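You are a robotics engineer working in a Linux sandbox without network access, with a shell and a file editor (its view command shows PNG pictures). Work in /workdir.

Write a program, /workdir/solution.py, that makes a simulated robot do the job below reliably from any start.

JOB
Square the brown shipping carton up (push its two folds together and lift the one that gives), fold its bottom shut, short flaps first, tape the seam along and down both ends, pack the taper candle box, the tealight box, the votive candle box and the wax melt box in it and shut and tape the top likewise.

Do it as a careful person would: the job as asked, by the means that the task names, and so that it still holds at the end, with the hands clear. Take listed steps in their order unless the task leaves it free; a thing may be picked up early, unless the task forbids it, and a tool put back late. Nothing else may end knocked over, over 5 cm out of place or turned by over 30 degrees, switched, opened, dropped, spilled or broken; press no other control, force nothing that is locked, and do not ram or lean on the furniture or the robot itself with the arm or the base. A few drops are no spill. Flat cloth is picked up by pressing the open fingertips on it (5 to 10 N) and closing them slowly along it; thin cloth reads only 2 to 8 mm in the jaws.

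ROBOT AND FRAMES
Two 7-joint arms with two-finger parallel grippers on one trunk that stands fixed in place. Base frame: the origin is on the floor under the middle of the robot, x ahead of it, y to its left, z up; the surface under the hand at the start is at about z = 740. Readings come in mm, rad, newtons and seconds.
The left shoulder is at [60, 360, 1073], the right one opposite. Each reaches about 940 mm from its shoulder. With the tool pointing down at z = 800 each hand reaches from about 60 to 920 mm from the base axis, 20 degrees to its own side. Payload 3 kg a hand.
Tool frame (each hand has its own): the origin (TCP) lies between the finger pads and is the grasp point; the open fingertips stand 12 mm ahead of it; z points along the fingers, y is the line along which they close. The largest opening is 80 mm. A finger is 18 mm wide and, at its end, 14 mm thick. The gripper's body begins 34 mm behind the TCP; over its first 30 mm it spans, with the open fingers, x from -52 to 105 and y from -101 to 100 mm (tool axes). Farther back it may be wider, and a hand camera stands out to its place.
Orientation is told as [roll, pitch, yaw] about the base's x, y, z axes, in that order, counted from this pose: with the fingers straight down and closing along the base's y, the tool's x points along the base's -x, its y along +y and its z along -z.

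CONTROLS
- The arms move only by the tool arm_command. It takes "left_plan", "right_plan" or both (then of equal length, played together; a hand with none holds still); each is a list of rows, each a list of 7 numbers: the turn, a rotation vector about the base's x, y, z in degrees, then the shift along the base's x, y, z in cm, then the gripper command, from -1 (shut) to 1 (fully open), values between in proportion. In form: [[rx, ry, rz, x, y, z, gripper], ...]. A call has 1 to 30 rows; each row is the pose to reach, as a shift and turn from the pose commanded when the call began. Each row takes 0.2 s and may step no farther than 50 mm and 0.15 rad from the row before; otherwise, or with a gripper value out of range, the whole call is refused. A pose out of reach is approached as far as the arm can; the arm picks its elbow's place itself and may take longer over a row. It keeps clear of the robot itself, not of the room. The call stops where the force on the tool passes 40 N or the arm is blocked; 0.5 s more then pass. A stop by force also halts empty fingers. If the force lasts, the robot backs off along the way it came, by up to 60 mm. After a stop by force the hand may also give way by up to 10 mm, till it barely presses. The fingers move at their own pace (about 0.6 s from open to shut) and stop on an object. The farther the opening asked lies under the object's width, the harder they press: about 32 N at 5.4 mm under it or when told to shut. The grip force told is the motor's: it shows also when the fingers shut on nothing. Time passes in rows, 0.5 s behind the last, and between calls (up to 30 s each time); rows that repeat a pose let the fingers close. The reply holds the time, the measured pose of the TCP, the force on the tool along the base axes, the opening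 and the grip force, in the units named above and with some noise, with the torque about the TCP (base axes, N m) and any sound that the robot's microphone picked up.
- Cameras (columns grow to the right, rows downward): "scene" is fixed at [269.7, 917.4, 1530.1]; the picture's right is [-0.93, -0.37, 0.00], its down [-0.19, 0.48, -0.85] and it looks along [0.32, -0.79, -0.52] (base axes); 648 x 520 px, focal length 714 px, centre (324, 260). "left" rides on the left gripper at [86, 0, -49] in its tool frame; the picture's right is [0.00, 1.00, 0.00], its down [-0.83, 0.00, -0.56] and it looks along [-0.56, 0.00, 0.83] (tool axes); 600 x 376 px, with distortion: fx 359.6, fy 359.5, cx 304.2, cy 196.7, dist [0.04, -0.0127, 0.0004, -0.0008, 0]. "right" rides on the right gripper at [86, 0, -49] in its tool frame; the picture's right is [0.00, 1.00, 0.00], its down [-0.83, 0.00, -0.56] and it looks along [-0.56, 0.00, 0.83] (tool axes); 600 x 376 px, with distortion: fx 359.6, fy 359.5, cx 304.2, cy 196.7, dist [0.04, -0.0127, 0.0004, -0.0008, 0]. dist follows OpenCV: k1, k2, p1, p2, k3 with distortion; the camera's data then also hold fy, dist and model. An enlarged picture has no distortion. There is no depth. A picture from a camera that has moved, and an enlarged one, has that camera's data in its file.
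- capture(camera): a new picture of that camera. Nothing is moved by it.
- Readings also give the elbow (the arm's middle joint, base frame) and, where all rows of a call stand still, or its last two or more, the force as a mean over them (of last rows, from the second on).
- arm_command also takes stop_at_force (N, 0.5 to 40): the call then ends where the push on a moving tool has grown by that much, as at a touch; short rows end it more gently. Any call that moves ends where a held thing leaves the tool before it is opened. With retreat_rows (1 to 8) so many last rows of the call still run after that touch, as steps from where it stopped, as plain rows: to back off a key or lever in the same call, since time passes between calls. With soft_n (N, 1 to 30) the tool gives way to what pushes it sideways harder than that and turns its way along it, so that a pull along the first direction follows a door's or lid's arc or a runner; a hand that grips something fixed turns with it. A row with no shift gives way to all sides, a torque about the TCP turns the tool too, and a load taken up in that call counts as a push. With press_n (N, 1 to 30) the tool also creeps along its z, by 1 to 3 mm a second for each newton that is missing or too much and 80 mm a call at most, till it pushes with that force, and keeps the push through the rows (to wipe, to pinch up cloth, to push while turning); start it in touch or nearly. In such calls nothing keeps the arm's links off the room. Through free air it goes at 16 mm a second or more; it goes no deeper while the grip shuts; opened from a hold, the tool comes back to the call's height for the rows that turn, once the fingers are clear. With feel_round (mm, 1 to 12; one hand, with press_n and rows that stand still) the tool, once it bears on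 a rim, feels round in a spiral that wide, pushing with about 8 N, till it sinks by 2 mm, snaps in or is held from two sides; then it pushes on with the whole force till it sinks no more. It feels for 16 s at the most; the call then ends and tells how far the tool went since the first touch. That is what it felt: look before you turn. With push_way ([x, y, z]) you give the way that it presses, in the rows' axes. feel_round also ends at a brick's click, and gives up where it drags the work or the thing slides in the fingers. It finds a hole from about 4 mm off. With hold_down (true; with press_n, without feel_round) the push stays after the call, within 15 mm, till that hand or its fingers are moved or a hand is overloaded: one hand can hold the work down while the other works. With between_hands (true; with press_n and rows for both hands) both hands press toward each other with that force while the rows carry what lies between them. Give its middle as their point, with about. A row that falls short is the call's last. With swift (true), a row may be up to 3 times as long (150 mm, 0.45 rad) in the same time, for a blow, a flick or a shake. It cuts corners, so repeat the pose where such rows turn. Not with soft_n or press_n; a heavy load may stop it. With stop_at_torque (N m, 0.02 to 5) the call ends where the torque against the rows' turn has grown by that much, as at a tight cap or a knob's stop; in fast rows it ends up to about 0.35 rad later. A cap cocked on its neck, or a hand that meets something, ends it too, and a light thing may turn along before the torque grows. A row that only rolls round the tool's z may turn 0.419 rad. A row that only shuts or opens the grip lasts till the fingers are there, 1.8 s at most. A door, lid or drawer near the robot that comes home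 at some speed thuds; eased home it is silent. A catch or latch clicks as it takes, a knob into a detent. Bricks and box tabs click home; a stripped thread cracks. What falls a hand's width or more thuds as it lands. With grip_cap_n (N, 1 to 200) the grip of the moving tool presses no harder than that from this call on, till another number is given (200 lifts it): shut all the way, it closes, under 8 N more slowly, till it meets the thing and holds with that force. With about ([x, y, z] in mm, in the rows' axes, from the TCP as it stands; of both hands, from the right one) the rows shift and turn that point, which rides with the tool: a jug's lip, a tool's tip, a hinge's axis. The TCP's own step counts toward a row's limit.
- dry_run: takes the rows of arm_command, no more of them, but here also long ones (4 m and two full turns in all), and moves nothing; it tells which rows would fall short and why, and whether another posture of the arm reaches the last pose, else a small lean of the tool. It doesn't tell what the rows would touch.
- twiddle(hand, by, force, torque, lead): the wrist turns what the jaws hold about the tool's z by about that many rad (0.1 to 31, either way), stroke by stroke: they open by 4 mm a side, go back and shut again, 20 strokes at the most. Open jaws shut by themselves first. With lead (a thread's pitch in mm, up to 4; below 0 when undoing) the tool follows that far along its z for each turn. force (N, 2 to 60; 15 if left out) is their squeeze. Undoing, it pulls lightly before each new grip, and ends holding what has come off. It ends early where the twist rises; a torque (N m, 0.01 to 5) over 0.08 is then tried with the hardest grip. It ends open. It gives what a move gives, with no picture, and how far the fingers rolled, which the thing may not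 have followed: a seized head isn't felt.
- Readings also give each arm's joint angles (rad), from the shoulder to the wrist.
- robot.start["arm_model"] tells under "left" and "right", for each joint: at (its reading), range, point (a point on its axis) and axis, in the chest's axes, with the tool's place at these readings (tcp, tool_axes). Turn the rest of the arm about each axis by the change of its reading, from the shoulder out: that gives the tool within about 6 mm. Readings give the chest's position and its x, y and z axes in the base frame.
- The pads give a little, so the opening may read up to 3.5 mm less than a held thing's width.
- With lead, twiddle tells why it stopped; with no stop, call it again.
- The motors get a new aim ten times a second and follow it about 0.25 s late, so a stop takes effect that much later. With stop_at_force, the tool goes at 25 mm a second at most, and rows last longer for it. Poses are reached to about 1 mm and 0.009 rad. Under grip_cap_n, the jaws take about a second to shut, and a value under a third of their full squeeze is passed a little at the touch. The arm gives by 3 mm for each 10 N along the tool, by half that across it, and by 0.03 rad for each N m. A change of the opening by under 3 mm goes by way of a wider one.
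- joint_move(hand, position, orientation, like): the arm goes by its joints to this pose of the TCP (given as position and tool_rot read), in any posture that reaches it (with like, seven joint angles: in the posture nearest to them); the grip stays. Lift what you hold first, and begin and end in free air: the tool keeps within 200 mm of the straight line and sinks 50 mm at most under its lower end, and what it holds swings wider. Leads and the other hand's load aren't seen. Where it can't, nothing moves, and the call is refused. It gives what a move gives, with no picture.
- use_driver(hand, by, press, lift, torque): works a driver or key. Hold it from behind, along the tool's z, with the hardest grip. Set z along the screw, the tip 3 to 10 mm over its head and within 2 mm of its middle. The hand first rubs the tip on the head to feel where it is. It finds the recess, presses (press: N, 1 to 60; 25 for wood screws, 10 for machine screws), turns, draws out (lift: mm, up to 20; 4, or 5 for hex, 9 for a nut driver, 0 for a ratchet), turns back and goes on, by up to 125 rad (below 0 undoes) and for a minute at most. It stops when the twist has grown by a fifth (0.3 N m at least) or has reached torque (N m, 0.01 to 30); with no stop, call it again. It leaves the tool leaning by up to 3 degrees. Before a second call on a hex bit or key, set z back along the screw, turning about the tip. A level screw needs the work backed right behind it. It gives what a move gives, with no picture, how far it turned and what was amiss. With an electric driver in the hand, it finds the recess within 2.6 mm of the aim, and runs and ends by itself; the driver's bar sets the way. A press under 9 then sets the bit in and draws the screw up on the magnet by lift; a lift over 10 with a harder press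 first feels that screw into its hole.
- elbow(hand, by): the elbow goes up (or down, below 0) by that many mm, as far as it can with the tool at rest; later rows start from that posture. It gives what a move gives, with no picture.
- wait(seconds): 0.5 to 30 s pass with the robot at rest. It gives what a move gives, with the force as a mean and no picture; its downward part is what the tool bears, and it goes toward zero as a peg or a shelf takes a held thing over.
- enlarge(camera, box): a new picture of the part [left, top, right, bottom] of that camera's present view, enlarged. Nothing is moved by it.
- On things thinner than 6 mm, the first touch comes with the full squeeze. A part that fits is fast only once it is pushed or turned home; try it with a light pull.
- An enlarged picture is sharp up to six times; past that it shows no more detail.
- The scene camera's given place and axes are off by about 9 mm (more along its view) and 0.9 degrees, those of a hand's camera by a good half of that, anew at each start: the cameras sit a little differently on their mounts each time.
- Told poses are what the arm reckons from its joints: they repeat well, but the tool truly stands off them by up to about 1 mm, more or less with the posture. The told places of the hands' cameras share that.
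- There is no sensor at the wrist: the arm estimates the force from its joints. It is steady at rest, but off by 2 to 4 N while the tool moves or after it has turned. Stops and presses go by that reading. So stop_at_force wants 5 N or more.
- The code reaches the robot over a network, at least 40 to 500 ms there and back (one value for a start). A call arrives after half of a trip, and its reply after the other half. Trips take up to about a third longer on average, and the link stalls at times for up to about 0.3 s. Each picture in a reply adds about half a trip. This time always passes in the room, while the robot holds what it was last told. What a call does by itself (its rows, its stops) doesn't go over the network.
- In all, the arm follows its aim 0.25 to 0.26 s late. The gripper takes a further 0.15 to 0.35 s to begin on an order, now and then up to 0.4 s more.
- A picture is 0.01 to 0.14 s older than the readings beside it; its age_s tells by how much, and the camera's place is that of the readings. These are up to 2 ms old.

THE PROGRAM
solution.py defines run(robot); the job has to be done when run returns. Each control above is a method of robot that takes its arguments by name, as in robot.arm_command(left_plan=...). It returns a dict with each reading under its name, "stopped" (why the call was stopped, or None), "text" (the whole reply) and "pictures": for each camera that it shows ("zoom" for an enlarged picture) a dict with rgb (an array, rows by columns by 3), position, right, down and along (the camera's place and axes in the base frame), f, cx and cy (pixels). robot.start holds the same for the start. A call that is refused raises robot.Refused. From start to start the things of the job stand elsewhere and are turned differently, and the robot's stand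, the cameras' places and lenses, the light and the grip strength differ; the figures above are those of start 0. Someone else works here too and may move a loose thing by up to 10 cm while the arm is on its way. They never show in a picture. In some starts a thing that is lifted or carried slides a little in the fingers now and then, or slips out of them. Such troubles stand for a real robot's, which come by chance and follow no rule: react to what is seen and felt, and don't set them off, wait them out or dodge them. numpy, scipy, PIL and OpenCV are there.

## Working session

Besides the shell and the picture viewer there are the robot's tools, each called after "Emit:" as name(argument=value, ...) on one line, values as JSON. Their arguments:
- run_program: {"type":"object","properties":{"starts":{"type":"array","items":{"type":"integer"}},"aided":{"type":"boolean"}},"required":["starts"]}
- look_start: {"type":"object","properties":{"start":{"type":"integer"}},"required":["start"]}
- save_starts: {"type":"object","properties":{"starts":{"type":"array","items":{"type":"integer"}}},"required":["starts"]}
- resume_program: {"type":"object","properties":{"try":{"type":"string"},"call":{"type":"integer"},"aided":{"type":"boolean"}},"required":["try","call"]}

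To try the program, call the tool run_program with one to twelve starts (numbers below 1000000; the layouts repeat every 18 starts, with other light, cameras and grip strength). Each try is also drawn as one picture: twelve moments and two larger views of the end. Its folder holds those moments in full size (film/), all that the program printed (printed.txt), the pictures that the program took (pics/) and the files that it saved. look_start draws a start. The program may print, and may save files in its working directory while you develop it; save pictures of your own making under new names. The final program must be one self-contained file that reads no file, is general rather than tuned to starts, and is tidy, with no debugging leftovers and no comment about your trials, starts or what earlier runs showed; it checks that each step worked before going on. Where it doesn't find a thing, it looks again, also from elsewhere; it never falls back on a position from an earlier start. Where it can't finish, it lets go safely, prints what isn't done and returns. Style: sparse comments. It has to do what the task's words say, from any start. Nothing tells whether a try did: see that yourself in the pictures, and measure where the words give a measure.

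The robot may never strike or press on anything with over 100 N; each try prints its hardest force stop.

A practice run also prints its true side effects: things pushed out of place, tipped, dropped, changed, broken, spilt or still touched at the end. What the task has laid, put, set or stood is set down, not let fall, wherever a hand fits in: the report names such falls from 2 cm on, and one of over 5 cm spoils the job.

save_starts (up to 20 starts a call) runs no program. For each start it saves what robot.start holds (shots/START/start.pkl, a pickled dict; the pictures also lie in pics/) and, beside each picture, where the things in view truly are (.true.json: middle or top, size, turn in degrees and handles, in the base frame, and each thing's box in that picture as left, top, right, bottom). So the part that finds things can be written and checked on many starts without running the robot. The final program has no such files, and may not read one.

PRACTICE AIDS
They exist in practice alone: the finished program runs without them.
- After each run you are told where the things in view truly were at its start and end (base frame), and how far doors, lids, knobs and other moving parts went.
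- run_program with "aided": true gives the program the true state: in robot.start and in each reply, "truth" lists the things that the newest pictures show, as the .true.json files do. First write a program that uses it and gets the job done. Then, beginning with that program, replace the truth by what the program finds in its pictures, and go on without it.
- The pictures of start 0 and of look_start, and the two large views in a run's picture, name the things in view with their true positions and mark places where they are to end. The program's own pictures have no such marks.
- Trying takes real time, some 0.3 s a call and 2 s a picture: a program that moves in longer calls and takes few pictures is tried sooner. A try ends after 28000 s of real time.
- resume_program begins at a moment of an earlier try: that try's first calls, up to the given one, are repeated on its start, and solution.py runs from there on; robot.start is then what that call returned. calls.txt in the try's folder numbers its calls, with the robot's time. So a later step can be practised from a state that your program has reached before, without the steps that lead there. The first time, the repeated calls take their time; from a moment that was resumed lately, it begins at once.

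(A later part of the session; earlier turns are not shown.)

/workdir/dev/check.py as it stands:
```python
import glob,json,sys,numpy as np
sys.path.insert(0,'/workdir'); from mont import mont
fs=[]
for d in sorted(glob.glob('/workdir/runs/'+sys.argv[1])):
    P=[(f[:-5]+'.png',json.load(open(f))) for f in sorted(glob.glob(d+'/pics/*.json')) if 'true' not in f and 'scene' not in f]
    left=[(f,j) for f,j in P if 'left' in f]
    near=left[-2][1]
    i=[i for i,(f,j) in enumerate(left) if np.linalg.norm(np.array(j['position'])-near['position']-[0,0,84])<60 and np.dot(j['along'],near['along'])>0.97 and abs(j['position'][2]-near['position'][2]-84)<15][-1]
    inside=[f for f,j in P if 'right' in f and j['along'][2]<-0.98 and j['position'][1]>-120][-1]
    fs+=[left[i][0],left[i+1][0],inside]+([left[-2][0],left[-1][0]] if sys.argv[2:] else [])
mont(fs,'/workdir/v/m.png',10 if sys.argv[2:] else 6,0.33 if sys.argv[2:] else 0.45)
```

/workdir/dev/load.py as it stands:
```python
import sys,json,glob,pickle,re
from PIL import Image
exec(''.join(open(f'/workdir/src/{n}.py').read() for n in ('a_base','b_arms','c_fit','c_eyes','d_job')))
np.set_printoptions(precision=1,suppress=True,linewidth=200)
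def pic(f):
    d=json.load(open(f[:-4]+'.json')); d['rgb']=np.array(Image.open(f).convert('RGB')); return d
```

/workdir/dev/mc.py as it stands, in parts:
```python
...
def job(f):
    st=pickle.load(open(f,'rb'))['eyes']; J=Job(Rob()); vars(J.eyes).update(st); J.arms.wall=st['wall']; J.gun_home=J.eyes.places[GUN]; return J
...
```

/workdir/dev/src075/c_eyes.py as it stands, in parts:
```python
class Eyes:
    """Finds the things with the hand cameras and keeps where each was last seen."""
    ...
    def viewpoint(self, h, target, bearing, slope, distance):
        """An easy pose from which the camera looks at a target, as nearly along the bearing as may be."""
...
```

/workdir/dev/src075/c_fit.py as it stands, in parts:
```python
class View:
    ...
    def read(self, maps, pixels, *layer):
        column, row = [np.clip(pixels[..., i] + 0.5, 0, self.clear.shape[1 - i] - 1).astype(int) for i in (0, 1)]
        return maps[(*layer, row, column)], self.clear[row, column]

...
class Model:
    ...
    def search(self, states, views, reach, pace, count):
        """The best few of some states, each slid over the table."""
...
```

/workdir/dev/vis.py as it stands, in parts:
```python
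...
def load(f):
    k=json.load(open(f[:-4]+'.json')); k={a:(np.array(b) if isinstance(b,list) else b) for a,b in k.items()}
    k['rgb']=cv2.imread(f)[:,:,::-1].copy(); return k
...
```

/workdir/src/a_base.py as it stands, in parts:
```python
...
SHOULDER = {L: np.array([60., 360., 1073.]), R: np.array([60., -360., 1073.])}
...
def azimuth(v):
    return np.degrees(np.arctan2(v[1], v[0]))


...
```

```bash
cd /workdir && sed -n 1,84p src/d_job.py; sed -n 570,808p src/d_job.py
```

```text
class Job:
    """Each step looks first, does what is still missing and raises Failed if that did not work."""

    # Box: place along the seam, turn of the hand from the seam, grips off the box's middle, the box it lies on.
    PACKING = {'taper candle box': (30, 47, [6], None), 'tealight box': (30, 47, [0, -22, 22], 'taper candle box'),
               'votive candle box': (-33, 133, [32], None), 'wax melt box': (-33, 133, [28], 'votive candle box')}

    def __init__(self, robot):
        self.arms = Arms(robot)
        self.eyes = Eyes(robot, self.arms)
        self.gun_home = self.gun_hold = self.gun_as_taken = None
        self.box_in_hand, self.jumbled = None, False

    def plan(self):
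        part = functools.partial
        return [('finding the things', self.eyes.survey),
                ('bringing the boxes within reach', self.gather),
                ('squaring the carton', self.square),
                ('standing it bottom up', self.stand_up),
                ('folding and taping the bottom', part(self.shut, UPENDED)),
                ('putting the tape gun down', self.put_gun_back),
                ('turning the carton over', self.turn_over),
                *[(f'packing the {name}', part(self.pack, name)) for name in BOXES],
                ('folding and taping the top', part(self.shut, UPRIGHT)),
                ('putting the tape gun back', self.put_gun_back),
                ('taking the hands away', part(self.arms.park, L, R))]

    def let_go(self):
        """Puts down what is held and takes the hands out of the work."""
        arms = self.arms
        for h in (R, L):
            if (self.gun_hold if h == L else self.box_in_hand) is None and arms.squeeze(h) > 5:
                if arms.width(h) > 15:
                    arms.move({h: (at_height(arms.aim[h][0], TABLE + 30), arms.aim[h][1])}, 5, stop_at_force=6)
                arms.jaws({h: arms.width(h) + 15})
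        arms.withdraw()
        if self.box_in_hand:
            self.put_back()
        if self.gun_hold:
            arms.park(R)
            self.return_gun()
        arms.park(L, R)

    # Where things go

    def outline(self, name, by=0):
        place = self.eyes.places[name] + by
        if name == GUN:
            return [rectangle(place, place[2], (-57, 120), (-73, 56)), rectangle(place, place[2], (-192, -57), (-45, -12))]
        return [footprint(place, self.eyes.sizes[name])]

    def outlines(self, but=None):
        return [shape for name in self.eyes.places if name != but for shape in self.outline(name)]

    def turning_spot(self):
        """Where the lying carton can be turned round."""
        rims = np.concatenate([np.linspace(r, np.roll(r, 1, 0), 12).reshape(-1, 2) for r in self.outlines()])

        def cost(p):
            room = np.linalg.norm(rims - p[:2], axis=1).min()
            return 10 * max(0, 200 - room) + 3 * max(0, 225 - room) + abs(p[0] - 520) + 0.5 * abs(p[1] - 110)
        return min((vec(x, y, TABLE) for x in self.eyes.edge + np.arange(85, 290, 10) for y in range(-60, 300, 10)), key=cost)

    def working_spot(self):
        """Where and how the carton stands so that both arms can work on it and the boxes can be picked up."""
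        others = self.outlines()
        hands = [rectangle(place, place[2], (-55, 55), (-105, 105)) for name, place in self.eyes.places.items() if name != GUN]

        def seam(p):
            return azimuth(p - SHOULDER[L]) + 58 - 4 * ramp(p[0], 500, 540)

        def cost(p):
            outline = rectangle(p, seam(p), (-125, 125), (-90, 90))
            reach = np.linalg.norm((p - SHOULDER[L])[:2])
            holder = p + heading(seam(p)) * 90 + Z * 220, leaning(heading(seam(p) - 45), 30, X)
            return (10 * max(0, 45 - least_gap(outline, others)) + 3 * max(0, 15 - least_gap(outline, hands))
                    + abs(reach - 545) + 0.3 * abs(p[1] - 40) + 3 * max(0, stretch(R, holder)))
        spot = min((vec(x, y, TABLE) for x in self.eyes.edge + np.arange(100, 300, 10) for y in range(-40, 260, 10)), key=cost)
        return spot, seam(spot)

    # Squaring

        if not self.eyes.stands(UPRIGHT, UPENDED):
            raise Failed('the carton is still bottom up')

    # Packing

    def box_grip(self, name, place, flip, offset):
        lie = place[2] + flip
        return (at_height(place, TABLE + self.eyes.sizes[name][2] - 9) - heading(lie) * offset,
                rot(Z, lie) @ self.packing_tilt(name))

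    def packed_top(self, name):
        under = self.PACKING[name][3]
        return (self.packed_top(under) if under else 2 * BOARD) + self.eyes.sizes[name][2]

    def packing_tilt(self, name):
        """For a low box the hand leans a little, or its wrist would meet a flap."""
        return rot(Y, 7 if self.packed_top(name) < 40 else 0) @ DOWN

    def blocks(self, but, ahead=False):
        """What is in the way of a hand now, or will be once the carton stands."""
        eyes = self.eyes
        blocks = [(place, place[2], eyes.sizes[name]) for name, place in eyes.places.items() if name != but]
        if eyes.rim:
            up, inward, _ = FLAP / 3 * heading(np.abs(eyes.carton[4:]).min())
            return blocks + [(eyes.carton, eyes.carton[2], (255, 185 - 2 * inward * i, eyes.rim + 4 + up * (i + 1))) for i in (2, 1, 0)]
        if ahead:
            return blocks + [(*self.working_spot(), (275, 215, 196))]
        return blocks + [(eyes.carton[:3] + heading(eyes.carton[2]) * 85, eyes.carton[2], (415, 275, 14))]

    def hand_fits(self, h, pose, opening, blocks, beyond=6, wrist_room=15):
        """Whether a hand is in reach and clear of the table, the wall and the blocks."""
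        if stretch(h, pose) > beyond or self.arms.wrist_room(h, pose) < wrist_room:
            return False
        fingers = [(x, opening / 2 + y, z) for x in (-9, 9) for y, z in ((0, 12), (14, 12), (21, -8), (27, -28))]
        body = [(x, y, z) for x in (-24, 24) for y in (60, 104) for z in (-30, -95)]
        rest = [(-56, 20, -41), (109, 20, -35), (-60, 30, -200), (60, 30, -200), (0, 65, -200)]
        half = np.array(fingers + body + rest)
        points, arm = pose[0] + np.r_[half, half * (1, -1, 1)] @ pose[1].T, forearm(h, pose)
        return 3 <= min(points[:, 2].min() - TABLE + 2, points[:, 1].min() - self.arms.wall,
                        *[min(clearance(points, *b).min(), clearance(arm, *b).min() - 55) for b in blocks])

    def stands_tall(self, name):
        return self.eyes.sizes[name][0] != BOXES[name][0]

    def packing_grips(self, name, place, blocks):
        """The grips that fit, the best first."""
        grips = [grip for offset in self.PACKING[name][2]
                 for grip in sorted((self.box_grip(name, place, flip, offset) for flip in (0, 180)),
                                    key=lambda grip: -self.arms.wrist_room(R, grip))]
        return [grip for grip in grips if not self.stands_tall(name) and self.hand_fits(R, grip, self.eyes.sizes[name][1] + 18, blocks)]

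    @staticmethod
    def touches(h, point):
        """Poses with the fingertips on a point, leaning more and more for reach, then aside, off the carton or the wall."""
        back = unit(at_height(SHOULDER[h] - point, 0))
        left = np.cross(back, Z)
        return [tip_at(point, frame(-Z, left)),
                *[tip_at(point, leaning(back, tilt, -back), x=-9 * bool(tilt)) for tilt in (0, 20, 30, 40)],
                *[tip_at(point, leaning(side, 24, side), x=9) for side in (left * SIDE[h], unit(left * SIDE[h] - back), Y)]]

    def bounds(self, name):
        """The outlines that a thing has to keep out of: other things, the carton, the wall and the table's edge."""
        centre, yaw, size = self.blocks(name)[-1]
        return self.outlines(name) + [footprint(at_height(centre, yaw), size), rectangle(Y * self.arms.wall, 0, (0, 2000), (-999, 0)),
                                      rectangle(X * self.eyes.edge, 0, (-999, -8), (-999, 999))]

    def slide_room(self, h, name, touch, opening=10):
        """A test of whether a thing and the fingertips on it have room after a shift."""
        blocks, others = self.blocks(name), self.bounds(name)

        def room(by):
            return min(least_gap(shape, others) for shape in self.outline(name, by))

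        least = min(8, room(0) - 2)
        return lambda by: room(by) > least and self.hand_fits(h, shifted(touch, by), opening, blocks)

    def slide_way(self, name, touch, opening=10):
        """Shifts by which a hand in that pose can take a box to a place that it can be packed from."""
        eyes = self.eyes
        place, size, later = eyes.places[name], eyes.sizes[name], self.blocks(name, ahead=True)
        things, free = self.outlines(name), self.slide_room(R, name, touch, opening)
        needed = [] if eyes.rim else [rectangle(eyes.carton, eyes.carton[2], (-240, 360), (-45, 45)),
                                      rectangle(vec(eyes.edge, 110), 0, (-99, 320), (-230, 230))]

        def good(by):
            shape = footprint(place + by, size)
            return (least_gap(shape, things) > 20 and least_gap(shape, needed) > 0
                    and all(self.packing_grips(name, place + by + 6 * heading(a), later) for a in range(0, 360, 90)))

        return shortest_way(free, (lambda by: self.laying_plan(name, by, 25)) if self.stands_tall(name) else good)

    def laying_plan(self, name, by=0, margin=5):
        """Drawn outward by an edge of its top, a box that stands on a narrow side lies down."""
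        place, (thick, wide, high) = self.eyes.places[name] + by, self.eyes.sizes[name]
        blocks, top = self.blocks(name), at_height(place, TABLE + high)
        for touch, yaw in itertools.product(self.touches(R, top), place[2] + vec(0, 180)):
            out, bed = heading(yaw), rectangle(place, yaw, (thick / 2, thick / 2 + high), (-wide / 2, wide / 2))
            tips = touch[0] - top + np.array(list(itertools.product((-9, 9), (-19, 19), [12]))) @ touch[1].T
            touch = shifted(touch, out * (thick / 2 - 9 - (tips[tips[:, 2] < 1] @ out).min()))
            lever = Z * high - out * 9
            way = [rot(np.cross(Z, out), a) @ lever - lever for a in np.linspace(0, 15 + azimuth((high, thick)), 12)]
            way.append(way[-1] + out * high / 2)
            if least_gap(bed, self.bounds(name)) > margin and all(self.hand_fits(R, shifted(touch, way[i]), 10, blocks) for i in (0, -1)):
                return functools.partial(self.draw, R, name, touch, way)
        return None

    def moving_plan(self, name):
        """A way to carry a box or, failing that, to draw it to where it can be packed from; None if there is none."""
        place, size = self.eyes.places[name], self.eyes.sizes[name]
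        for grip in self.packing_grips(name, place, self.blocks(name)):
            way = self.slide_way(name, grip, size[1] + 18)
            if way:
                return functools.partial(self.carry, name, grip, way)
        for touch, off in itertools.product(self.touches(R, at_height(place, TABLE + size[2])), (0, -0.2, 0.2, -0.33, 0.33)):
            touch = shifted(touch, heading(place[2]) * off * size[0])
            way = self.slide_way(name, touch)
            if way:
                return functools.partial(self.draw, R, name, touch, way)
        return None

    def carry(self, name, grip, way):
        self.pick_up(name, grip)
        self.arms.go({R: [shifted(grip, by + Z * 15) for by in way]}, 15)
        self.set_down(shifted(grip, way[-1]), np.inf)
        self.eyes.places[name] = self.eyes.places[name] + way[-1]
        self.arms.shift({R: Z * 60})

    def draw(self, h, name, touch, way):
        """Presses the fingertips on a thing and draws it over the table."""
        arms = self.arms
        arms.opening[h] = 10
        arms.travel({h: shifted(touch, Z * 50)}, TABLE + (self.eyes.rim or UPRIGHT) + 127)
        if name in BOXES:
            self.eyes.confirm(h, name=name)
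        arms.go({h: shifted(touch, Z * 3)}, 8)
        sunk = arms.press({h: -Z}, 11, 18, f'the {name}') - 3
        arms.go({h: [shifted(touch, by - Z * sunk) for by in way]}, 8)
        self.eyes.places[name] = self.eyes.places[name] + way[-1]
        arms.shift({h: Z * 50}, 15)

    def within_reach(self, name):
        """Finds a box, moves it if need be, and gives the grip for packing it."""
        for _ in range(4):
            place = self.eyes.find(name, R, TABLE + 240)
            grips = self.packing_grips(name, place, self.blocks(name, ahead=True))
            if grips:
                return grips[0]
            move = (self.stands_tall(name) and self.laying_plan(name)) or self.moving_plan(name)
            if not move:
                raise OutOfReach(f'the {name} is out of reach')
            move()
        raise Failed(f'the {name} could not be brought within reach')

    def gather(self):
        """While the carton is flat, moves the boxes that the arm could not get at later."""
        places = self.eyes.places
        for name in sorted(places.keys() & BOXES, key=lambda name: np.linalg.norm((places[name] - SHOULDER[R])[:2])):
            if not self.packing_grips(name, places[name], self.blocks(name, ahead=True)) and self.moving_plan(name):
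                self.arms.park(L)
                with contextlib.suppress(OutOfReach):
                    self.within_reach(name)

    def pick_up(self, name, grip):
        arms, width = self.arms, self.eyes.sizes[name][1]
        arms.opening[R] = width + 18
        arms.travel({R: shifted(grip, Z * 60)}, TABLE + 230)
        self.eyes.confirm(R, name=name)
        arms.go({R: grip}, 5, stop_at_force=12)
        arms.grip(R, width - 6, width + 6, f'the {name}')
        self.box_in_hand = grip
        self.eyes.handled.add(name)
        arms.shift({R: Z * 15}, 5)

    def check_box(self):
        if self.arms.width(R) < 15:
            self.box_in_hand = None
            raise Failed('the box slipped out')

    def set_down(self, pose, highest):
        """Lowers the box until it bears and lets go; False if it met something too high up."""
        arms = self.arms
        self.check_box()
        arms.move({R: shifted(pose, -Z * 4)}, 5, stop_at_force=7)
        self.check_box()
        if arms.pose(R)[0][2] > highest:
            return False
        arms.jaws({R: arms.width(R) + 10})
        self.box_in_hand = None
        return True

    def put_back(self):
        self.check_box()
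        self.arms.travel({R: shifted(self.box_in_hand, Z * 60)}, TABLE + 260)
        self.set_down(self.box_in_hand, np.inf)
        self.arms.shift({R: Z * 60})

    def lower_in(self, name, centre, s, along, yaw):
        """With a box fallen into the carton, the later ones go wherever they bear below the rim."""
        arms = self.arms
        Q = rot(Z, azimuth(s) + yaw) @ self.packing_tilt(name)
        goal = at_height(centre + s * along + Q[:, 2] * 50, TABLE + (41 if self.jumbled else max(32, self.packed_top(name) - 9)))
        arms.travel({R: (at_height(goal, TABLE + 245), Q)}, TABLE + 260)
        self.eyes.confirm(L)
        done = self.set_down((goal, Q), TABLE + 88 if self.jumbled else goal[2] + 17)
        arms.go({R: (at_height(arms.aim[R][0], TABLE + 245), arms.aim[R][1])}, 20)
        return done

    def pack(self, name):
        arms, eyes = self.arms, self.eyes
        centre, s, _, _ = eyes.see_carton()
        arms.travel({L: eyes.viewpoint(L, centre + Z * 130, -85, 55, 540)}, 1080)
        if name in eyes.handled and eyes.in_carton(name):
            self.jumbled = True
            return
        self.pick_up(name, self.within_reach(name))
        stacks = dict.fromkeys(self.PACKING[box][:2] for box in [name, *(BOXES if self.jumbled else [])])
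        if not any(self.lower_in(name, centre, s, *stack) for stack in stacks):
            raise Failed('the box met something on its way down')
        if not eyes.in_carton(name):
            raise Failed(f'the {name} is not in the carton')


def run(robot):
    job = Job(robot)
    plan = job.plan()
    for done, (what, step) in enumerate(plan):
        for _ in range(6):
            try:
                step()
                break
            except (Failed, robot.Refused) as trouble:
                print(f'{what.capitalize()}: {trouble}.')
                for _ in range(2):
                    with contextlib.suppress(Failed, robot.Refused):
                        job.let_go()
                        break
        else:
            print('Not done: ' + '; '.join(left for left, _ in plan[done:]) + '.')
            return
```

```bash
cd /workdir && ls runs/076_start165 runs/076_start165/film runs/076_start165/pics | head -120; awk '{printf "%s:%s:%s ", $1,$2,substr($4,1,5)}' runs/076_start165/calls.txt; cat src/z_dev.py; cat mk; cat dev/mc.py | head -60
```

```text
runs/076_start165:
calls.txt
film
film.png
pics
printed.txt
solution.py

runs/076_start165/film:
00_0s.png
01_16s.png
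02_59s.png
03_79s.png
04_97s.png
05_114s.png
06_146s.png
07_172s.png
08_203s.png
09_239s.png
10_284s.png
11_323s.png

runs/076_start165/pics:
000_left.json
000_left.png
000_right.json
000_right.png
000_scene.json
000_scene.png
004_left.json
004_left.png
006_right.json
006_right.png
010_left.json
010_left.png
011_right.json
011_right.png
015_left.json
015_left.png
016_right.json
016_right.png
020_left.json
020_left.png
021_right.json
021_right.png
028_right.json
028_right.png
032_right.json
032_right.png
035_right.json
035_right.png
039_right.json
039_right.png
043_right.json
043_right.png
048_right.json
048_right.png
062_right.json
062_right.png
073_right.json
073_right.png
077_right.json
077_right.png
080_right.json
080_right.png
084_right.json
084_right.png
087_right.json
087_right.png
091_right.json
091_right.png
103_right.json
103_right.png
113_right.json
113_right.png
116_right.json
116_right.png
120_right.json
120_right.png
123_right.json
123_right.png
137_right.json
137_right.png
140_right.json
140_right.png
144_right.json
144_right.png
147_right.json
147_right.png
160_right.json
160_right.png
163_right.json
163_right.png
166_right.json
166_right.png
170_right.json
170_right.png
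182_right.json
182_right.png
185_right.json
185_right.png
189_right.json
189_right.png
192_right.json
192_right.png
195_right.json
195_right.png
200_right.json
200_right.png
211_right.json
211_right.png
1:0.9:arm_c 2:3.7:arm_c 3:5.0:wait 4:5.3:captu 5:6.1:captu 6:9.6:arm_c 7:10.9:wait 8:11.2:captu 9:12.0:captu 10:16.0:arm_c 11:17.3:wait 12:17.6:captu 13:18.4:captu 14:22.4:arm_c 15:23.6:wait 16:23.9:captu 17:24.7:captu 18:52.8:arm_c 19:54.6:arm_c 20:59.0:arm_c 21:60.3:wait 22:60.6:captu 23:63.9:arm_c 24:65.2:wait 25:65.5:captu 26:68.7:arm_c 27:70.0:wait 28:70.2:captu 29:73.6:arm_c 30:74.8:wait 31:75.1:captu 32:79.0:arm_c 33:80.3:wait 34:80.6:captu 35:82.2:elbow 36:85.6:arm_c 37:86.8:wait 38:87.1:captu 39:89.2:arm_c 40:90.9:arm_c 41:92.5:arm_c 42:94.1:arm_c 43:95.8:arm_c 44:97.4:arm_c 45:99.0:arm_c 46:100.1:elbow 47:101.7:arm_c 48:103.0:wait 49:103.3:captu 50:105.4:elbow 51:107.0:arm_c 52:108.5:arm_c 53:112.7:arm_c 54:114.3:arm_c 55:116.0:arm_c 56:117.0:arm_c 57:118.3:wait 58:118.6:captu 59:121.9:arm_c 60:123.1:wait 61:123.4:captu 62:126.7:arm_c 63:127.9:wait 64:128.2:captu 65:131.5:arm_c 66:132.8:wait 67:133.1:captu 68:136.9:arm_c 69:138.2:wait 70:138.5:captu 71:142.2:arm_c 72:143.5:wait 73:143.7:captu 74:145.8:arm_c 75:147.4:arm_c 76:149.0:arm_c 77:150.7:arm_c 78:152.3:arm_c 79:153.9:arm_c 80:155.5:arm_c 81:157.1:arm_c 82:158.3:wait 83:158.6:captu 84:160.9:arm_c 85:162.4:arm_c 86:166.5:arm_c 87:168.1:arm_c 88:169.7:arm_c 89:170.7:arm_c 90:171.9:wait 91:172.2:captu 92:175.5:arm_c 93:176.8:wait 94:177.1:captu 95:180.3:arm_c 96:181.6:wait 97:181.9:captu 98:185.2:arm_c 99:186.5:wait 100:186.7:captu 101:189.9:arm_c 102:191.3:elbow 103:193.0:arm_c 104:194.1:elbow 105:195.7:arm_c 106:196.9:arm_c 107:201.0:arm_c 108:202.6:arm_c 109:204.2:arm_c 110:205.2:arm_c 111:206.5:wait 112:206.8:captu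 113:210.1:arm_c 114:211.3:wait 115:211.6:captu 116:214.7:arm_c 117:216.0:wait 118:216.3:captu 119:219.6:arm_c 120:220.9:wait 121:221.2:captu 122:225.2:arm_c 123:226.6:elbow 124:228.2:arm_c 125:229.8:arm_c 126:231.0:arm_c 127:235.0:arm_c 128:236.6:arm_c 129:238.2:arm_c 130:239.2:arm_c 131:240.5:wait 132:240.8:captu 133:244.1:arm_c 134:245.4:wait 135:245.7:captu 136:248.7:arm_c 137:250.0:wait 138:250.3:captu 139:253.6:arm_c 140:254.9:wait 141:255.2:captu 142:259.6:arm_c 143:261.0:elbow 144:262.6:arm_c 145:264.2:arm_c 146:265.8:arm_c 147:269.9:arm_c 148:271.4:arm_c 149:273.1:arm_c 150:274.1:arm_c 151:275.4:wait 152:275.7:captu 153:279.0:arm_c 154:280.3:wait 155:280.6:captu 156:284.4:arm_c 157:285.7:wait 158:286.0:captu 159:290.1:arm_c 160:291.4:wait 161:291.6:captu 162:295.6:arm_c 163:296.8:wait 164:297.1:captu 165:299.2:elbow 166:302.4:arm_c 167:303.7:wait 168:303.9:captu 169:306.1:arm_c 170:307.6:arm_c 171:309.2:arm_c 172:310.8:arm_c 173:312.4:arm_c 174:314.0:arm_c 175:315.6:arm_c 176:317.1:arm_c 177:318.4:wait 178:318.8:captu 179:320.8:arm_c 180:322.4:arm_c 

import pickle, base64, time, traceback
np.set_printoptions(precision=1, suppress=True, linewidth=200)
_count = [0]; _truth = {}; _pics = {}
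def dbg(*a):
    with open('dbg.txt', 'a') as f: print(_count[0], *a, file=f)
def _hook(cls, name):
    old = getattr(cls, name)
    def deco(f): setattr(cls, name, lambda self, *a, **k: f(old, self, *a, **k))
    return deco
@_hook(Arms, 'note')
def _(old, self, reply):
    _count[0] += 1
    extra = [l[:150] for l in reply['text'].split('\n') if not l.startswith(('clock', 'left_', 'right_', 'chest')) and 'joints allow' not in l and 'so far' not in l and 'as much as was asked' not in l and l != 'taken' and l.strip()]
    extra = [l.replace('hand out of reach, approached as far as the arm can', 'SHORT').replace('(1 is at the shoulder)', '') for l in extra if 'mean over' not in l and not l.endswith('can: row 1')]
    if extra: dbg('!!', *extra)
    _truth.update({t['name'].replace('brown shipping carton', 'C').replace('red tape', 'tape'): t for t in reply.get('truth') or []})
    _pics.update(reply.get('pictures') or {})
    if 'left_position' in reply:
        with open('log.txt', 'a') as f:
            for h in (L, R): print(_count[0], h[0], *[np.round(reply[h + k], d).tolist() for k, d in (('_position', 0), ('_tool_rot', 2), ('_force', 1), ('_joint angles', 2), ('_elbow', 0), ('_grip_width', 1))], file=f)
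    return old(self, reply)
@_hook(Eyes, 'look')
def _(old, self, *hands, **k):
    _truth.clear(); _pics.clear()
    v = old(self, *hands, **k)
    who = [f.name for f in traceback.extract_stack() if f.name not in ('_', '<lambda>', 'look_at')][-1]
    pickle.dump(dict(pics=_pics, truth=_truth, poses={h: self.arms.pose(h) for h in (L, R)}, widths={h: self.arms.width(h) for h in (L, R)}, eyes=_state(self), stage=_stage[0], count=_count[0]), open(f'look_{_count[0]:03d}_{who}.pkl', 'wb'))
    return v
def _state(e): return {k: v for k, v in vars(e).items() if k in ('mounts', 'places', 'sizes', 'carton', 'rim', 'edge', 'handled')} | dict(wall=e.arms.wall)
@_hook(Eyes, 'fit_carton')
def _(old, self, rim, wide=False):
    ok = old(self, rim, wide)
    dbg('C', rim, *([ok[2].round(), f'{ok[1].support(ok[2], self.views).mean():.2f}', round(ok[0])] if ok else ['NOT FOUND', wide]))
    return ok
@_hook(Eyes, 'find')
def _(old, self, name, *a):
    p = old(self, name, *a); t = _truth.get(name)
    dbg('found', name, p, *([(p - t['centre'] - rot(Z, t['yaw']) @ vec(36.5, 9.6, 0) * (name == GUN))[:2], round(wrap(p[2] - t['yaw'], 180), 1)] if t else []))
    return p
def _tell(cls, name, show):
    @_hook(cls, name)
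    def _(old, self, *a, **k):
        r = old(self, *a, **k); dbg(name, *show(self, a, r)); return r
_tell(Eyes, 'survey', lambda s, a, r: [s.edge, s.arms.wall, *s.mounts.values(), *[p.round() for p in s.places.values()]])
_tell(Eyes, 'fit_fallen_gun', lambda s, a, r: [r, f'{FALLEN_GUN.support(r, a[0]).mean():.2f}', *[_truth[GUN][k] for k in ('centre', 'yaw', 'tilt') if GUN in _truth]])
_tell(Eyes, 'held_gun', lambda s, a, r: [r])
_tell(Job, 'taped', lambda s, a, r: [r])
_tell(Arms, 'press', lambda s, a, r: [a[1], round(r, 1)])
_tell(Arms, 'grip', lambda s, a, r: [s.width(a[0]), s.squeeze(a[0])])
_tell(Job, 'set_down', lambda s, a, r: [s.arms.pose(R)[0] - a[0][0]])
def save_state(j, what):
    dbg('==', what, 't', round(j.arms.last['clock']))
    pickle.dump(dict(eyes=_state(j.eyes) | dict(gun_home=j.gun_home), stage=_stage[0], count=_count[0], poses={h: j.arms.pose(h) for h in (L, R)}), open(f'state_{_count[0]}.pkl', 'wb'))
for _n in ('fold_short_flaps', 'fold_long_flap', 'tape', 'draw', 'carry', 'taped', 'tip_gun', 'hang_gun', 'push_gun_over'):
    _hook(Job, _n)(lambda old, self, *a, n=_n: (save_state(self, n), old(self, *a))[1])
_stage = [0]
@_hook(Job, 'plan')
def _(old, self):
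    def wrapped(i, what, step):
        def go():
            _stage[0] = i; save_state(self, what)
            try: step()
            except Exception as e:
                dbg('FAILED', repr(e), [f'{f.name}:{f.lineno}' for f in traceback.extract_tb(e.__traceback__) if f.name not in ('_', '<lambda>', 'go')])
                _fails[0] += 1
                if _fails[0] > DEV['fails']: raise Halt
                raise
        return what, go
    first = 0
    if DEV['resume']:
        st = min(pickle.loads(base64.b64decode(DEV['resume'])), key=lambda st: abs(st['t'] - self.arms.last['clock'])); vars(self.eyes).update(st['eyes']); self.arms.wall = st['eyes']['wall']; self.gun_home = st['eyes'].get('gun_home'); self.eyes.sizes[GUN] = GUN_BULK; first = st['stage']; _count[0] = st['count']
    return [wrapped(i, *p) for i, p in enumerate(old(self))][first:DEV['until'] if DEV['until'] > 0 else first + 1 + (first in (4, 11))]
_fails = [0]
class Halt(Exception): pass
_run = run
def run(robot):
    try: _run(robot)
    except Halt: print('halted at call', _count[0])
#!/usr/bin/env python3
"""./mk final | ./mk [fails=N] [until=N] [resume=runs/x/state_N.pkl] [extra=file]"""
import sys,base64,os,py_compile
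os.chdir('/workdir')
import pickle,glob,re
def load(run,start,call,stage=None):
    f=(glob.glob(f'runs/{run}_start{start}/state_{int(call)}.pkl')+glob.glob(f'runs/{run}_start{start}/look_{int(call):03d}_*.pkl'))[0]
    d=pickle.load(open(f,'rb')); return dict(t=int(re.search(rf'^{call} == .* t (\d+)',open(f'runs/{run}_start{start}/dbg.txt').read(),re.M)[1]),eyes=d['eyes'],poses=d['poses'],count=int(call),stage=int(stage) if stage else d['stage'])
s=''.join(open(f'src/{n}.py').read() for n in ('a_base','b_arms','c_fit','c_eyes','d_job'))
if sys.argv[1:]!=['final']:
    o=dict(a.split('=') for a in sys.argv[1:]); v=open('dev/vt.py').read()
    s+='\n\n'+v[v.index('def true_carton'):].split('\n#END')[0]+open('src/z_dev.py').read()
    s+='DEV = %r\n'%dict(fails=int(o.get('fails',0)),until=int(o.get('until',99)),resume='resume' in o and base64.b64encode(pickle.dumps([load(*x.split('/')) for x in o['resume'].split(',')])))
    if 'extra' in o: s+=open(o['extra']).read()
open('solution.py','w').write(s); py_compile.compile('solution.py',doraise=True)
exec(open('/workdir/dev/load.py').read())
class Rob:
    start={h+k:v for h in (L,R) for k,v in (('_position',[500,0,1100]),('_tool_rot',[0,0,0]),('_gripper_force',0),('_grip_width',80))}
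def job(f):
    st=pickle.load(open(f,'rb'))['eyes']; J=Job(Rob()); vars(J.eyes).update(st); J.arms.wall=st['wall']; J.gun_home=J.eyes.places[GUN]; return J
def tape_states(pattern):
    for d in sorted(glob.glob('/workdir/runs/'+pattern)):
        for m in re.finditer(r'^(\d+) == tape t',open(d+'/dbg.txt').read(),re.M): yield f'{d}/state_{m[1]}.pkl'
```

```bash
cd /workdir && cat > /tmp/e.py <<'E'
exec(open('/workdir/dev/mc.py').read())
import ast
J=job(sorted(glob.glob('runs/066_*/state_*.pkl'))[3])
print('wall',J.arms.wall)
for s in Eyes.SURVEY:
    p,Q=J.eyes.viewpoint(R,*s[R]); print(p, np.linalg.norm((p-SHOULDER[R])[:2]), azimuth(-Q[:,0]))
rows=[]
for d in sorted(glob.glob('runs/06[5-7]_*')):
    m=re.search(r'survey (\d+) (-\d+)',open(d+'/dbg.txt').read()); wall=int(m[2])
    ls=[l for l in open(d+'/log.txt') if l.split()[1]=='r']
    P=[[ast.literal_eval(x) for x in re.findall(r'\[.*?\]',l)] for l in ls]
    ey=np.array([p[4][1] for p in P]); i=ey.argmin()
    print(d[5:],int(d.split('start')[1])%18,wall,'survey min',ey[:18].min(),'all min',ey[i],'call',ls[i].split()[0],'dist',round(np.linalg.norm((np.array(P[i][0])-SHOULDER[R])[:2])),P[i][3],'prev',P[i-1][3][:3],P[i-1][4][1])
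E
python3 /tmp/e.py
```

```text
wall -534
[ 569.8 -293.  1059.3] 514.1407048227449 -59.99999999999999
[ 552.6 -294.6 1118.6] 496.95929075082415 5.0
[ 560.  -293.  1075.4] 504.4624744794667 90.0
[ 644.  -241.9 1113.7] 595.8086483403428 170.0
065_start100 10 -632 survey min -369.0 all min -446.0 call 449 dist 544 [-0.39, 0.57, 0.09, 2.2, -0.14, 0.38, -0.45] prev [-0.42, 0.42, 0.12] -434.0
065_start101 11 -632 survey min -357.0 all min -404.0 call 420 dist 681 [-0.13, 0.86, -0.09, 1.63, 0.12, 0.67, 0.75] prev [-0.12, 0.73, -0.1] -401.0
065_start102 12 -532 survey min -363.0 all min -439.0 call 297 dist 549 [-0.59, 0.67, 0.89, 2.15, 0.96, 1.03, -2.42] prev [-0.47, 0.66, 0.81] -415.0
065_start103 13 -582 survey min -359.0 all min -390.0 call 121 dist 475 [0.56, -0.26, -0.38, 2.26, -0.1, 1.12, 0.23] prev [0.6, -0.14, -0.34] -365.0
065_start104 14 -532 survey min -362.0 all min -416.0 call 118 dist 474 [0.82, -0.3, -0.62, 2.26, -0.19, 1.13, 0.3] prev [0.96, -0.19, -0.68] -387.0
065_start105 15 -532 survey min -359.0 all min -406.0 call 120 dist 391 [0.83, -0.47, 0.12, 2.58, 0.06, 1.03, -0.79] prev [0.76, -0.32, -0.02] -375.0
065_start106 16 -534 survey min -359.0 all min -405.0 call 148 dist 389 [0.81, -0.48, 0.14, 2.58, 0.07, 1.04, -0.79] prev [0.74, -0.33, -0.0] -376.0
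065_start107 17 -586 survey min -359.0 all min -404.0 call 382 dist 626 [-0.17, 0.7, 0.0, 1.89, -0.01, 0.56, -0.25] prev [-0.17, 0.57, 0.01] -400.0
065_start108 0 -582 survey min -356.0 all min -418.0 call 390 dist 664 [-0.26, 0.82, 0.18, 1.71, -0.23, 0.63, -1.9] prev [-0.27, 0.7, 0.21] -415.0
065_start109 1 -584 survey min -361.0 all min -474.0 call 636 dist 332 [-0.88, 0.37, 0.52, 2.73, -1.06, 0.33, 0.09] prev [-1.15, 0.08, 0.93] -401.0
065_start110 2 -584 survey min -357.0 all min -421.0 call 310 dist 395 [0.51, -0.39, -0.51, 2.7, -0.39, 0.78, -1.77] prev [0.65, -0.23, -0.74] -412.0
065_start111 3 -534 survey min -360.0 all min -388.0 call 143 dist 416 [0.84, -0.39, 0.09, 2.5, 0.04, 1.02, -0.81] prev [0.82, -0.32, -0.02] -376.0
066_start112 4 -534 survey min -358.0 all min -394.0 call 146 dist 387 [0.68, -0.5, 0.26, 2.58, 0.14, 1.05, -0.83] prev [0.64, -0.39, 0.14] -379.0
066_start113 5 -542 survey min -358.0 all min -400.0 call 635 dist 657 [-0.54, 0.63, 1.23, 1.48, -0.54, 1.43, -1.16] prev [-0.22, 0.85, 1.17] -341.0
066_start114 6 -584 survey min -358.0 all min -413.0 call 417 dist 470 [-0.3, 0.46, 0.12, 2.44, -0.22, 0.25, 1.64] prev [-0.36, 0.29, 0.2] -404.0
066_start115 7 -536 survey min -361.0 all min -433.0 call 411 dist 562 [-0.59, 0.53, 0.73, 2.14, -0.57, 0.68, 0.3] prev [-0.89, -0.08, 0.93] -338.0
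066_start116 8 -632 survey min -358.0 all min -412.0 call 414 dist 752 [-0.17, 1.08, 0.03, 1.19, -0.03, 0.88, -0.97] prev [-0.18, 0.96, 0.03] -410.0
066_start117 9 -534 survey min -361.0 all min -417.0 call 327 dist 351 [-0.46, 0.33, 0.31, 2.74, -0.33, 0.22, 0.57] prev [-0.46, 0.33, 0.31] -416.0
066_start118 10 -634 survey min -363.0 all min -445.0 call 424 dist 552 [-0.38, 0.59, 0.09, 2.17, -0.13, 0.39, -0.46] prev [-0.38, 0.59, 0.08] -444.0
066_start119 11 -632 survey min -357.0 all min -402.0 call 425 dist 685 [-0.11, 0.87, -0.1, 1.6, 0.12, 0.68, 0.82] prev [-0.11, 0.75, -0.11] -398.0
066_start120 12 -536 survey min -361.0 all min -398.0 call 342 dist 550 [-0.38, 0.53, 0.61, 2.1, 1.24, 1.45, -0.72] prev [-0.28, 0.57, 0.6] -378.0
066_start121 13 -582 survey min -360.0 all min -392.0 call 122 dist 475 [0.58, -0.26, -0.4, 2.26, -0.11, 1.13, 0.24] prev [0.62, -0.15, -0.36] -366.0
066_start122 14 -532 survey min -362.0 all min -418.0 call 118 dist 475 [0.84, -0.31, -0.64, 2.26, -0.2, 1.13, 0.31] prev [0.99, -0.19, -0.7] -388.0
066_start123 15 -536 survey min -361.0 all min -410.0 call 117 dist 392 [0.88, -0.47, 0.06, 2.57, 0.03, 1.03, -0.77] prev [0.82, -0.32, -0.07] -379.0
067_start124 16 -534 survey min -361.0 all min -427.0 call 182 dist 388 [1.03, -0.48, -0.08, 2.58, -0.04, 1.04, -0.72] prev [1.03, -0.35, -0.26] -399.0
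067_start125 17 -588 survey min -362.0 all min -405.0 call 388 dist 627 [-0.17, 0.7, 0.01, 1.89, -0.02, 0.56, -0.25] prev [-0.18, 0.57, 0.01] -401.0
067_start126 0 -582 survey min -358.0 all min -417.0 call 390 dist 663 [-0.25, 0.82, 0.18, 1.71, -0.22, 0.63, -1.89] prev [-0.26, 0.7, 0.2] -414.0
067_start127 1 -586 survey min -354.0 all min -452.0 call 349 dist 331 [-0.72, 0.33, 0.38, 2.75, -0.95, 0.27, 0.02] prev [-0.92, 0.04, 0.72] -388.0
067_start128 2 -582 survey min -357.0 all min -397.0 call 122 dist 392 [0.74, -0.47, 0.19, 2.57, 0.1, 1.04, -0.83] prev [0.66, -0.32, 0.07] -369.0
067_start129 3 -532 survey min -362.0 all min -390.0 call 144 dist 417 [0.9, -0.38, 0.04, 2.5, 0.02, 1.02, -0.79] prev [0.87, -0.32, -0.07] -380.0
067_start131 5 -534 survey min -357.0 all min -384.0 call 115 dist 476 [0.49, -0.25, -0.32, 2.26, -0.09, 1.12, 0.21] prev [0.52, -0.14, -0.26] -361.0
067_start133 7 -534 survey min -360.0 all min -412.0 call 350 dist 343 [-0.43, 0.31, 0.28, 2.78, -0.13, 0.17, 0.69] prev [-0.57, 0.07, 0.48] -378.0
067_start135 9 -534 survey min -360.0 all min -424.0 call 390 dist 350 [-0.52, 0.34, 0.35, 2.74, -0.42, 0.22, 0.64] prev [-0.69, 0.09, 0.61] -385.0
067_start137 11 -632 survey min -358.0 all min -402.0 call 360 dist 538 [-0.16, 0.59, -0.04, 2.14, -0.04, 0.53, -0.36] prev [-0.16, 0.44, -0.04] -396.0
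067_start138 12 -536 survey min -365.0 all min -395.0 call 291 dist 552 [-0.36, 0.53, 0.57, 2.09, 1.25, 1.46, -0.72] prev [-0.25, 0.58, 0.56] -375.0
067_start139 13 -580 survey min -357.0 all min -386.0 call 118 dist 475 [0.51, -0.26, -0.34, 2.26, -0.09, 1.12, 0.22] prev [0.54, -0.14, -0.28] -362.0
```

```bash
cd /workdir && cat > /tmp/c.py <<'E'
import pickle,numpy as np
np.set_printoptions(precision=2,suppress=True,linewidth=200)
r=pickle.load(open('dev/cast.pkl','rb'))
M=np.array([np.median(x['all'],0) for x in r]); print(M.mean(0),M.std(0),M.min(0),M.max(0))
print('L-R corr',np.corrcoef(M[::2,0],M[1::2,0])[0,1],np.corrcoef(M[::2,1],M[1::2,1])[0,1])
N=np.array([x['n']%18 for x in r]); print(np.array([M[N==k].mean(0) for k in range(18)]).T)
old={'taper candle box':lambda a,b:(a>0.28)&(b<0.45*a),'tealight box':lambda a,b:(a<-.12)&(b<-.14),'votive candle box':lambda a,b:(a<-.15)&(b>.05),'wax melt box':lambda a,b:(b>.8)&(a<.24*b)&(a>0)}
new={'taper candle box':lambda a,b:(a>0.28)&(b<0.45*a),'tealight box':lambda a,b:(a<-.05)&(b<-.08),'votive candle box':lambda a,b:(a<-.1)&(b>.05),'wax melt box':lambda a,b:(b>.75)&(a<.28*b)&(a>0)}
for name in old:
  for lab,f,c in (('old',old,0),('new',new,0),('new+cast',new,1)):
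    fr=[];who=[]
    for x,m in zip(r,M):
        for p in x['px'].get(name,[]):
            fr.append(f[name](*(p-c*(m-(.19,.36))).T).mean()); who.append((x['n'],x['h'][0]))
    fr=np.array(fr); o=np.argsort(fr)[:6]
    print(name,lab,len(fr),np.percentile(fr,[0,1,5,25,50]),[who[i] for i in o])
E
python3 /tmp/c.py; python3 dev/check.py '076_start16[46-9]' 1
```

```text
[0.19 0.36] [0.03 0.03] [0.05 0.28] [0.33 0.45]
L-R corr 0.17297759523798353 0.3474027835228563
[[0.2  0.17 0.18 0.2  0.18 0.18 0.17 0.19 0.2  0.18 0.19 0.19 0.2  0.19 0.2  0.19 0.17 0.19]
 [0.36 0.35 0.35 0.37 0.36 0.35 0.36 0.36 0.37 0.37 0.35 0.35 0.37 0.35 0.37 0.37 0.35 0.36]]
taper candle box old 200 [0.21 0.25 0.3  0.35 0.4 ] [(168, 'l'), (114, 'l'), (100, 'l'), (148, 'r'), (137, 'l'), (119, 'l')]
taper candle box new 200 [0.21 0.25 0.3  0.35 0.4 ] [(168, 'l'), (114, 'l'), (100, 'l'), (148, 'r'), (137, 'l'), (119, 'l')]
taper candle box new+cast 200 [0.21 0.22 0.27 0.36 0.41] [(137, 'l'), (100, 'l'), (114, 'l'), (155, 'l'), (119, 'l'), (24, 'l')]
tealight box old 197 [0.   0.02 0.15 0.24 0.32] [(165, 'r'), (165, 'r'), (165, 'r'), (145, 'r'), (146, 'r'), (163, 'r')]
tealight box new 197 [0.   0.12 0.23 0.32 0.39] [(165, 'r'), (165, 'r'), (165, 'r'), (145, 'r'), (146, 'r'), (163, 'r')]
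tealight box new+cast 197 [0.19 0.21 0.25 0.32 0.38] [(145, 'r'), (146, 'r'), (159, 'r'), (105, 'r'), (163, 'r'), (129, 'r')]
votive candle box old 183 [0.11 0.14 0.26 0.37 0.44] [(138, 'r'), (156, 'r'), (120, 'r'), (102, 'r'), (105, 'l'), (159, 'l')]
votive candle box new 183 [0.17 0.19 0.3  0.4  0.47] [(138, 'r'), (156, 'r'), (120, 'r'), (102, 'r'), (105, 'l'), (159, 'l')]
votive candle box new+cast 183 [0.17 0.19 0.31 0.4  0.47] [(138, 'r'), (120, 'r'), (156, 'r'), (112, 'l'), (102, 'r'), (112, 'l')]
wax melt box old 169 [0.   0.   0.01 0.15 0.25] [(103, 'l'), (105, 'l'), (143, 'l'), (121, 'l'), (161, 'l'), (165, 'r')]
wax melt box new 169 [0.   0.05 0.13 0.27 0.32] [(165, 'r'), (143, 'l'), (105, 'l'), (103, 'l'), (159, 'l'), (121, 'l')]
wax melt box new+cast 169 [0.1  0.12 0.15 0.27 0.32] [(153, 'l'), (27, 'l'), (105, 'l'), (159, 'l'), (141, 'l'), (117, 'l')]
(1980, 372)
```

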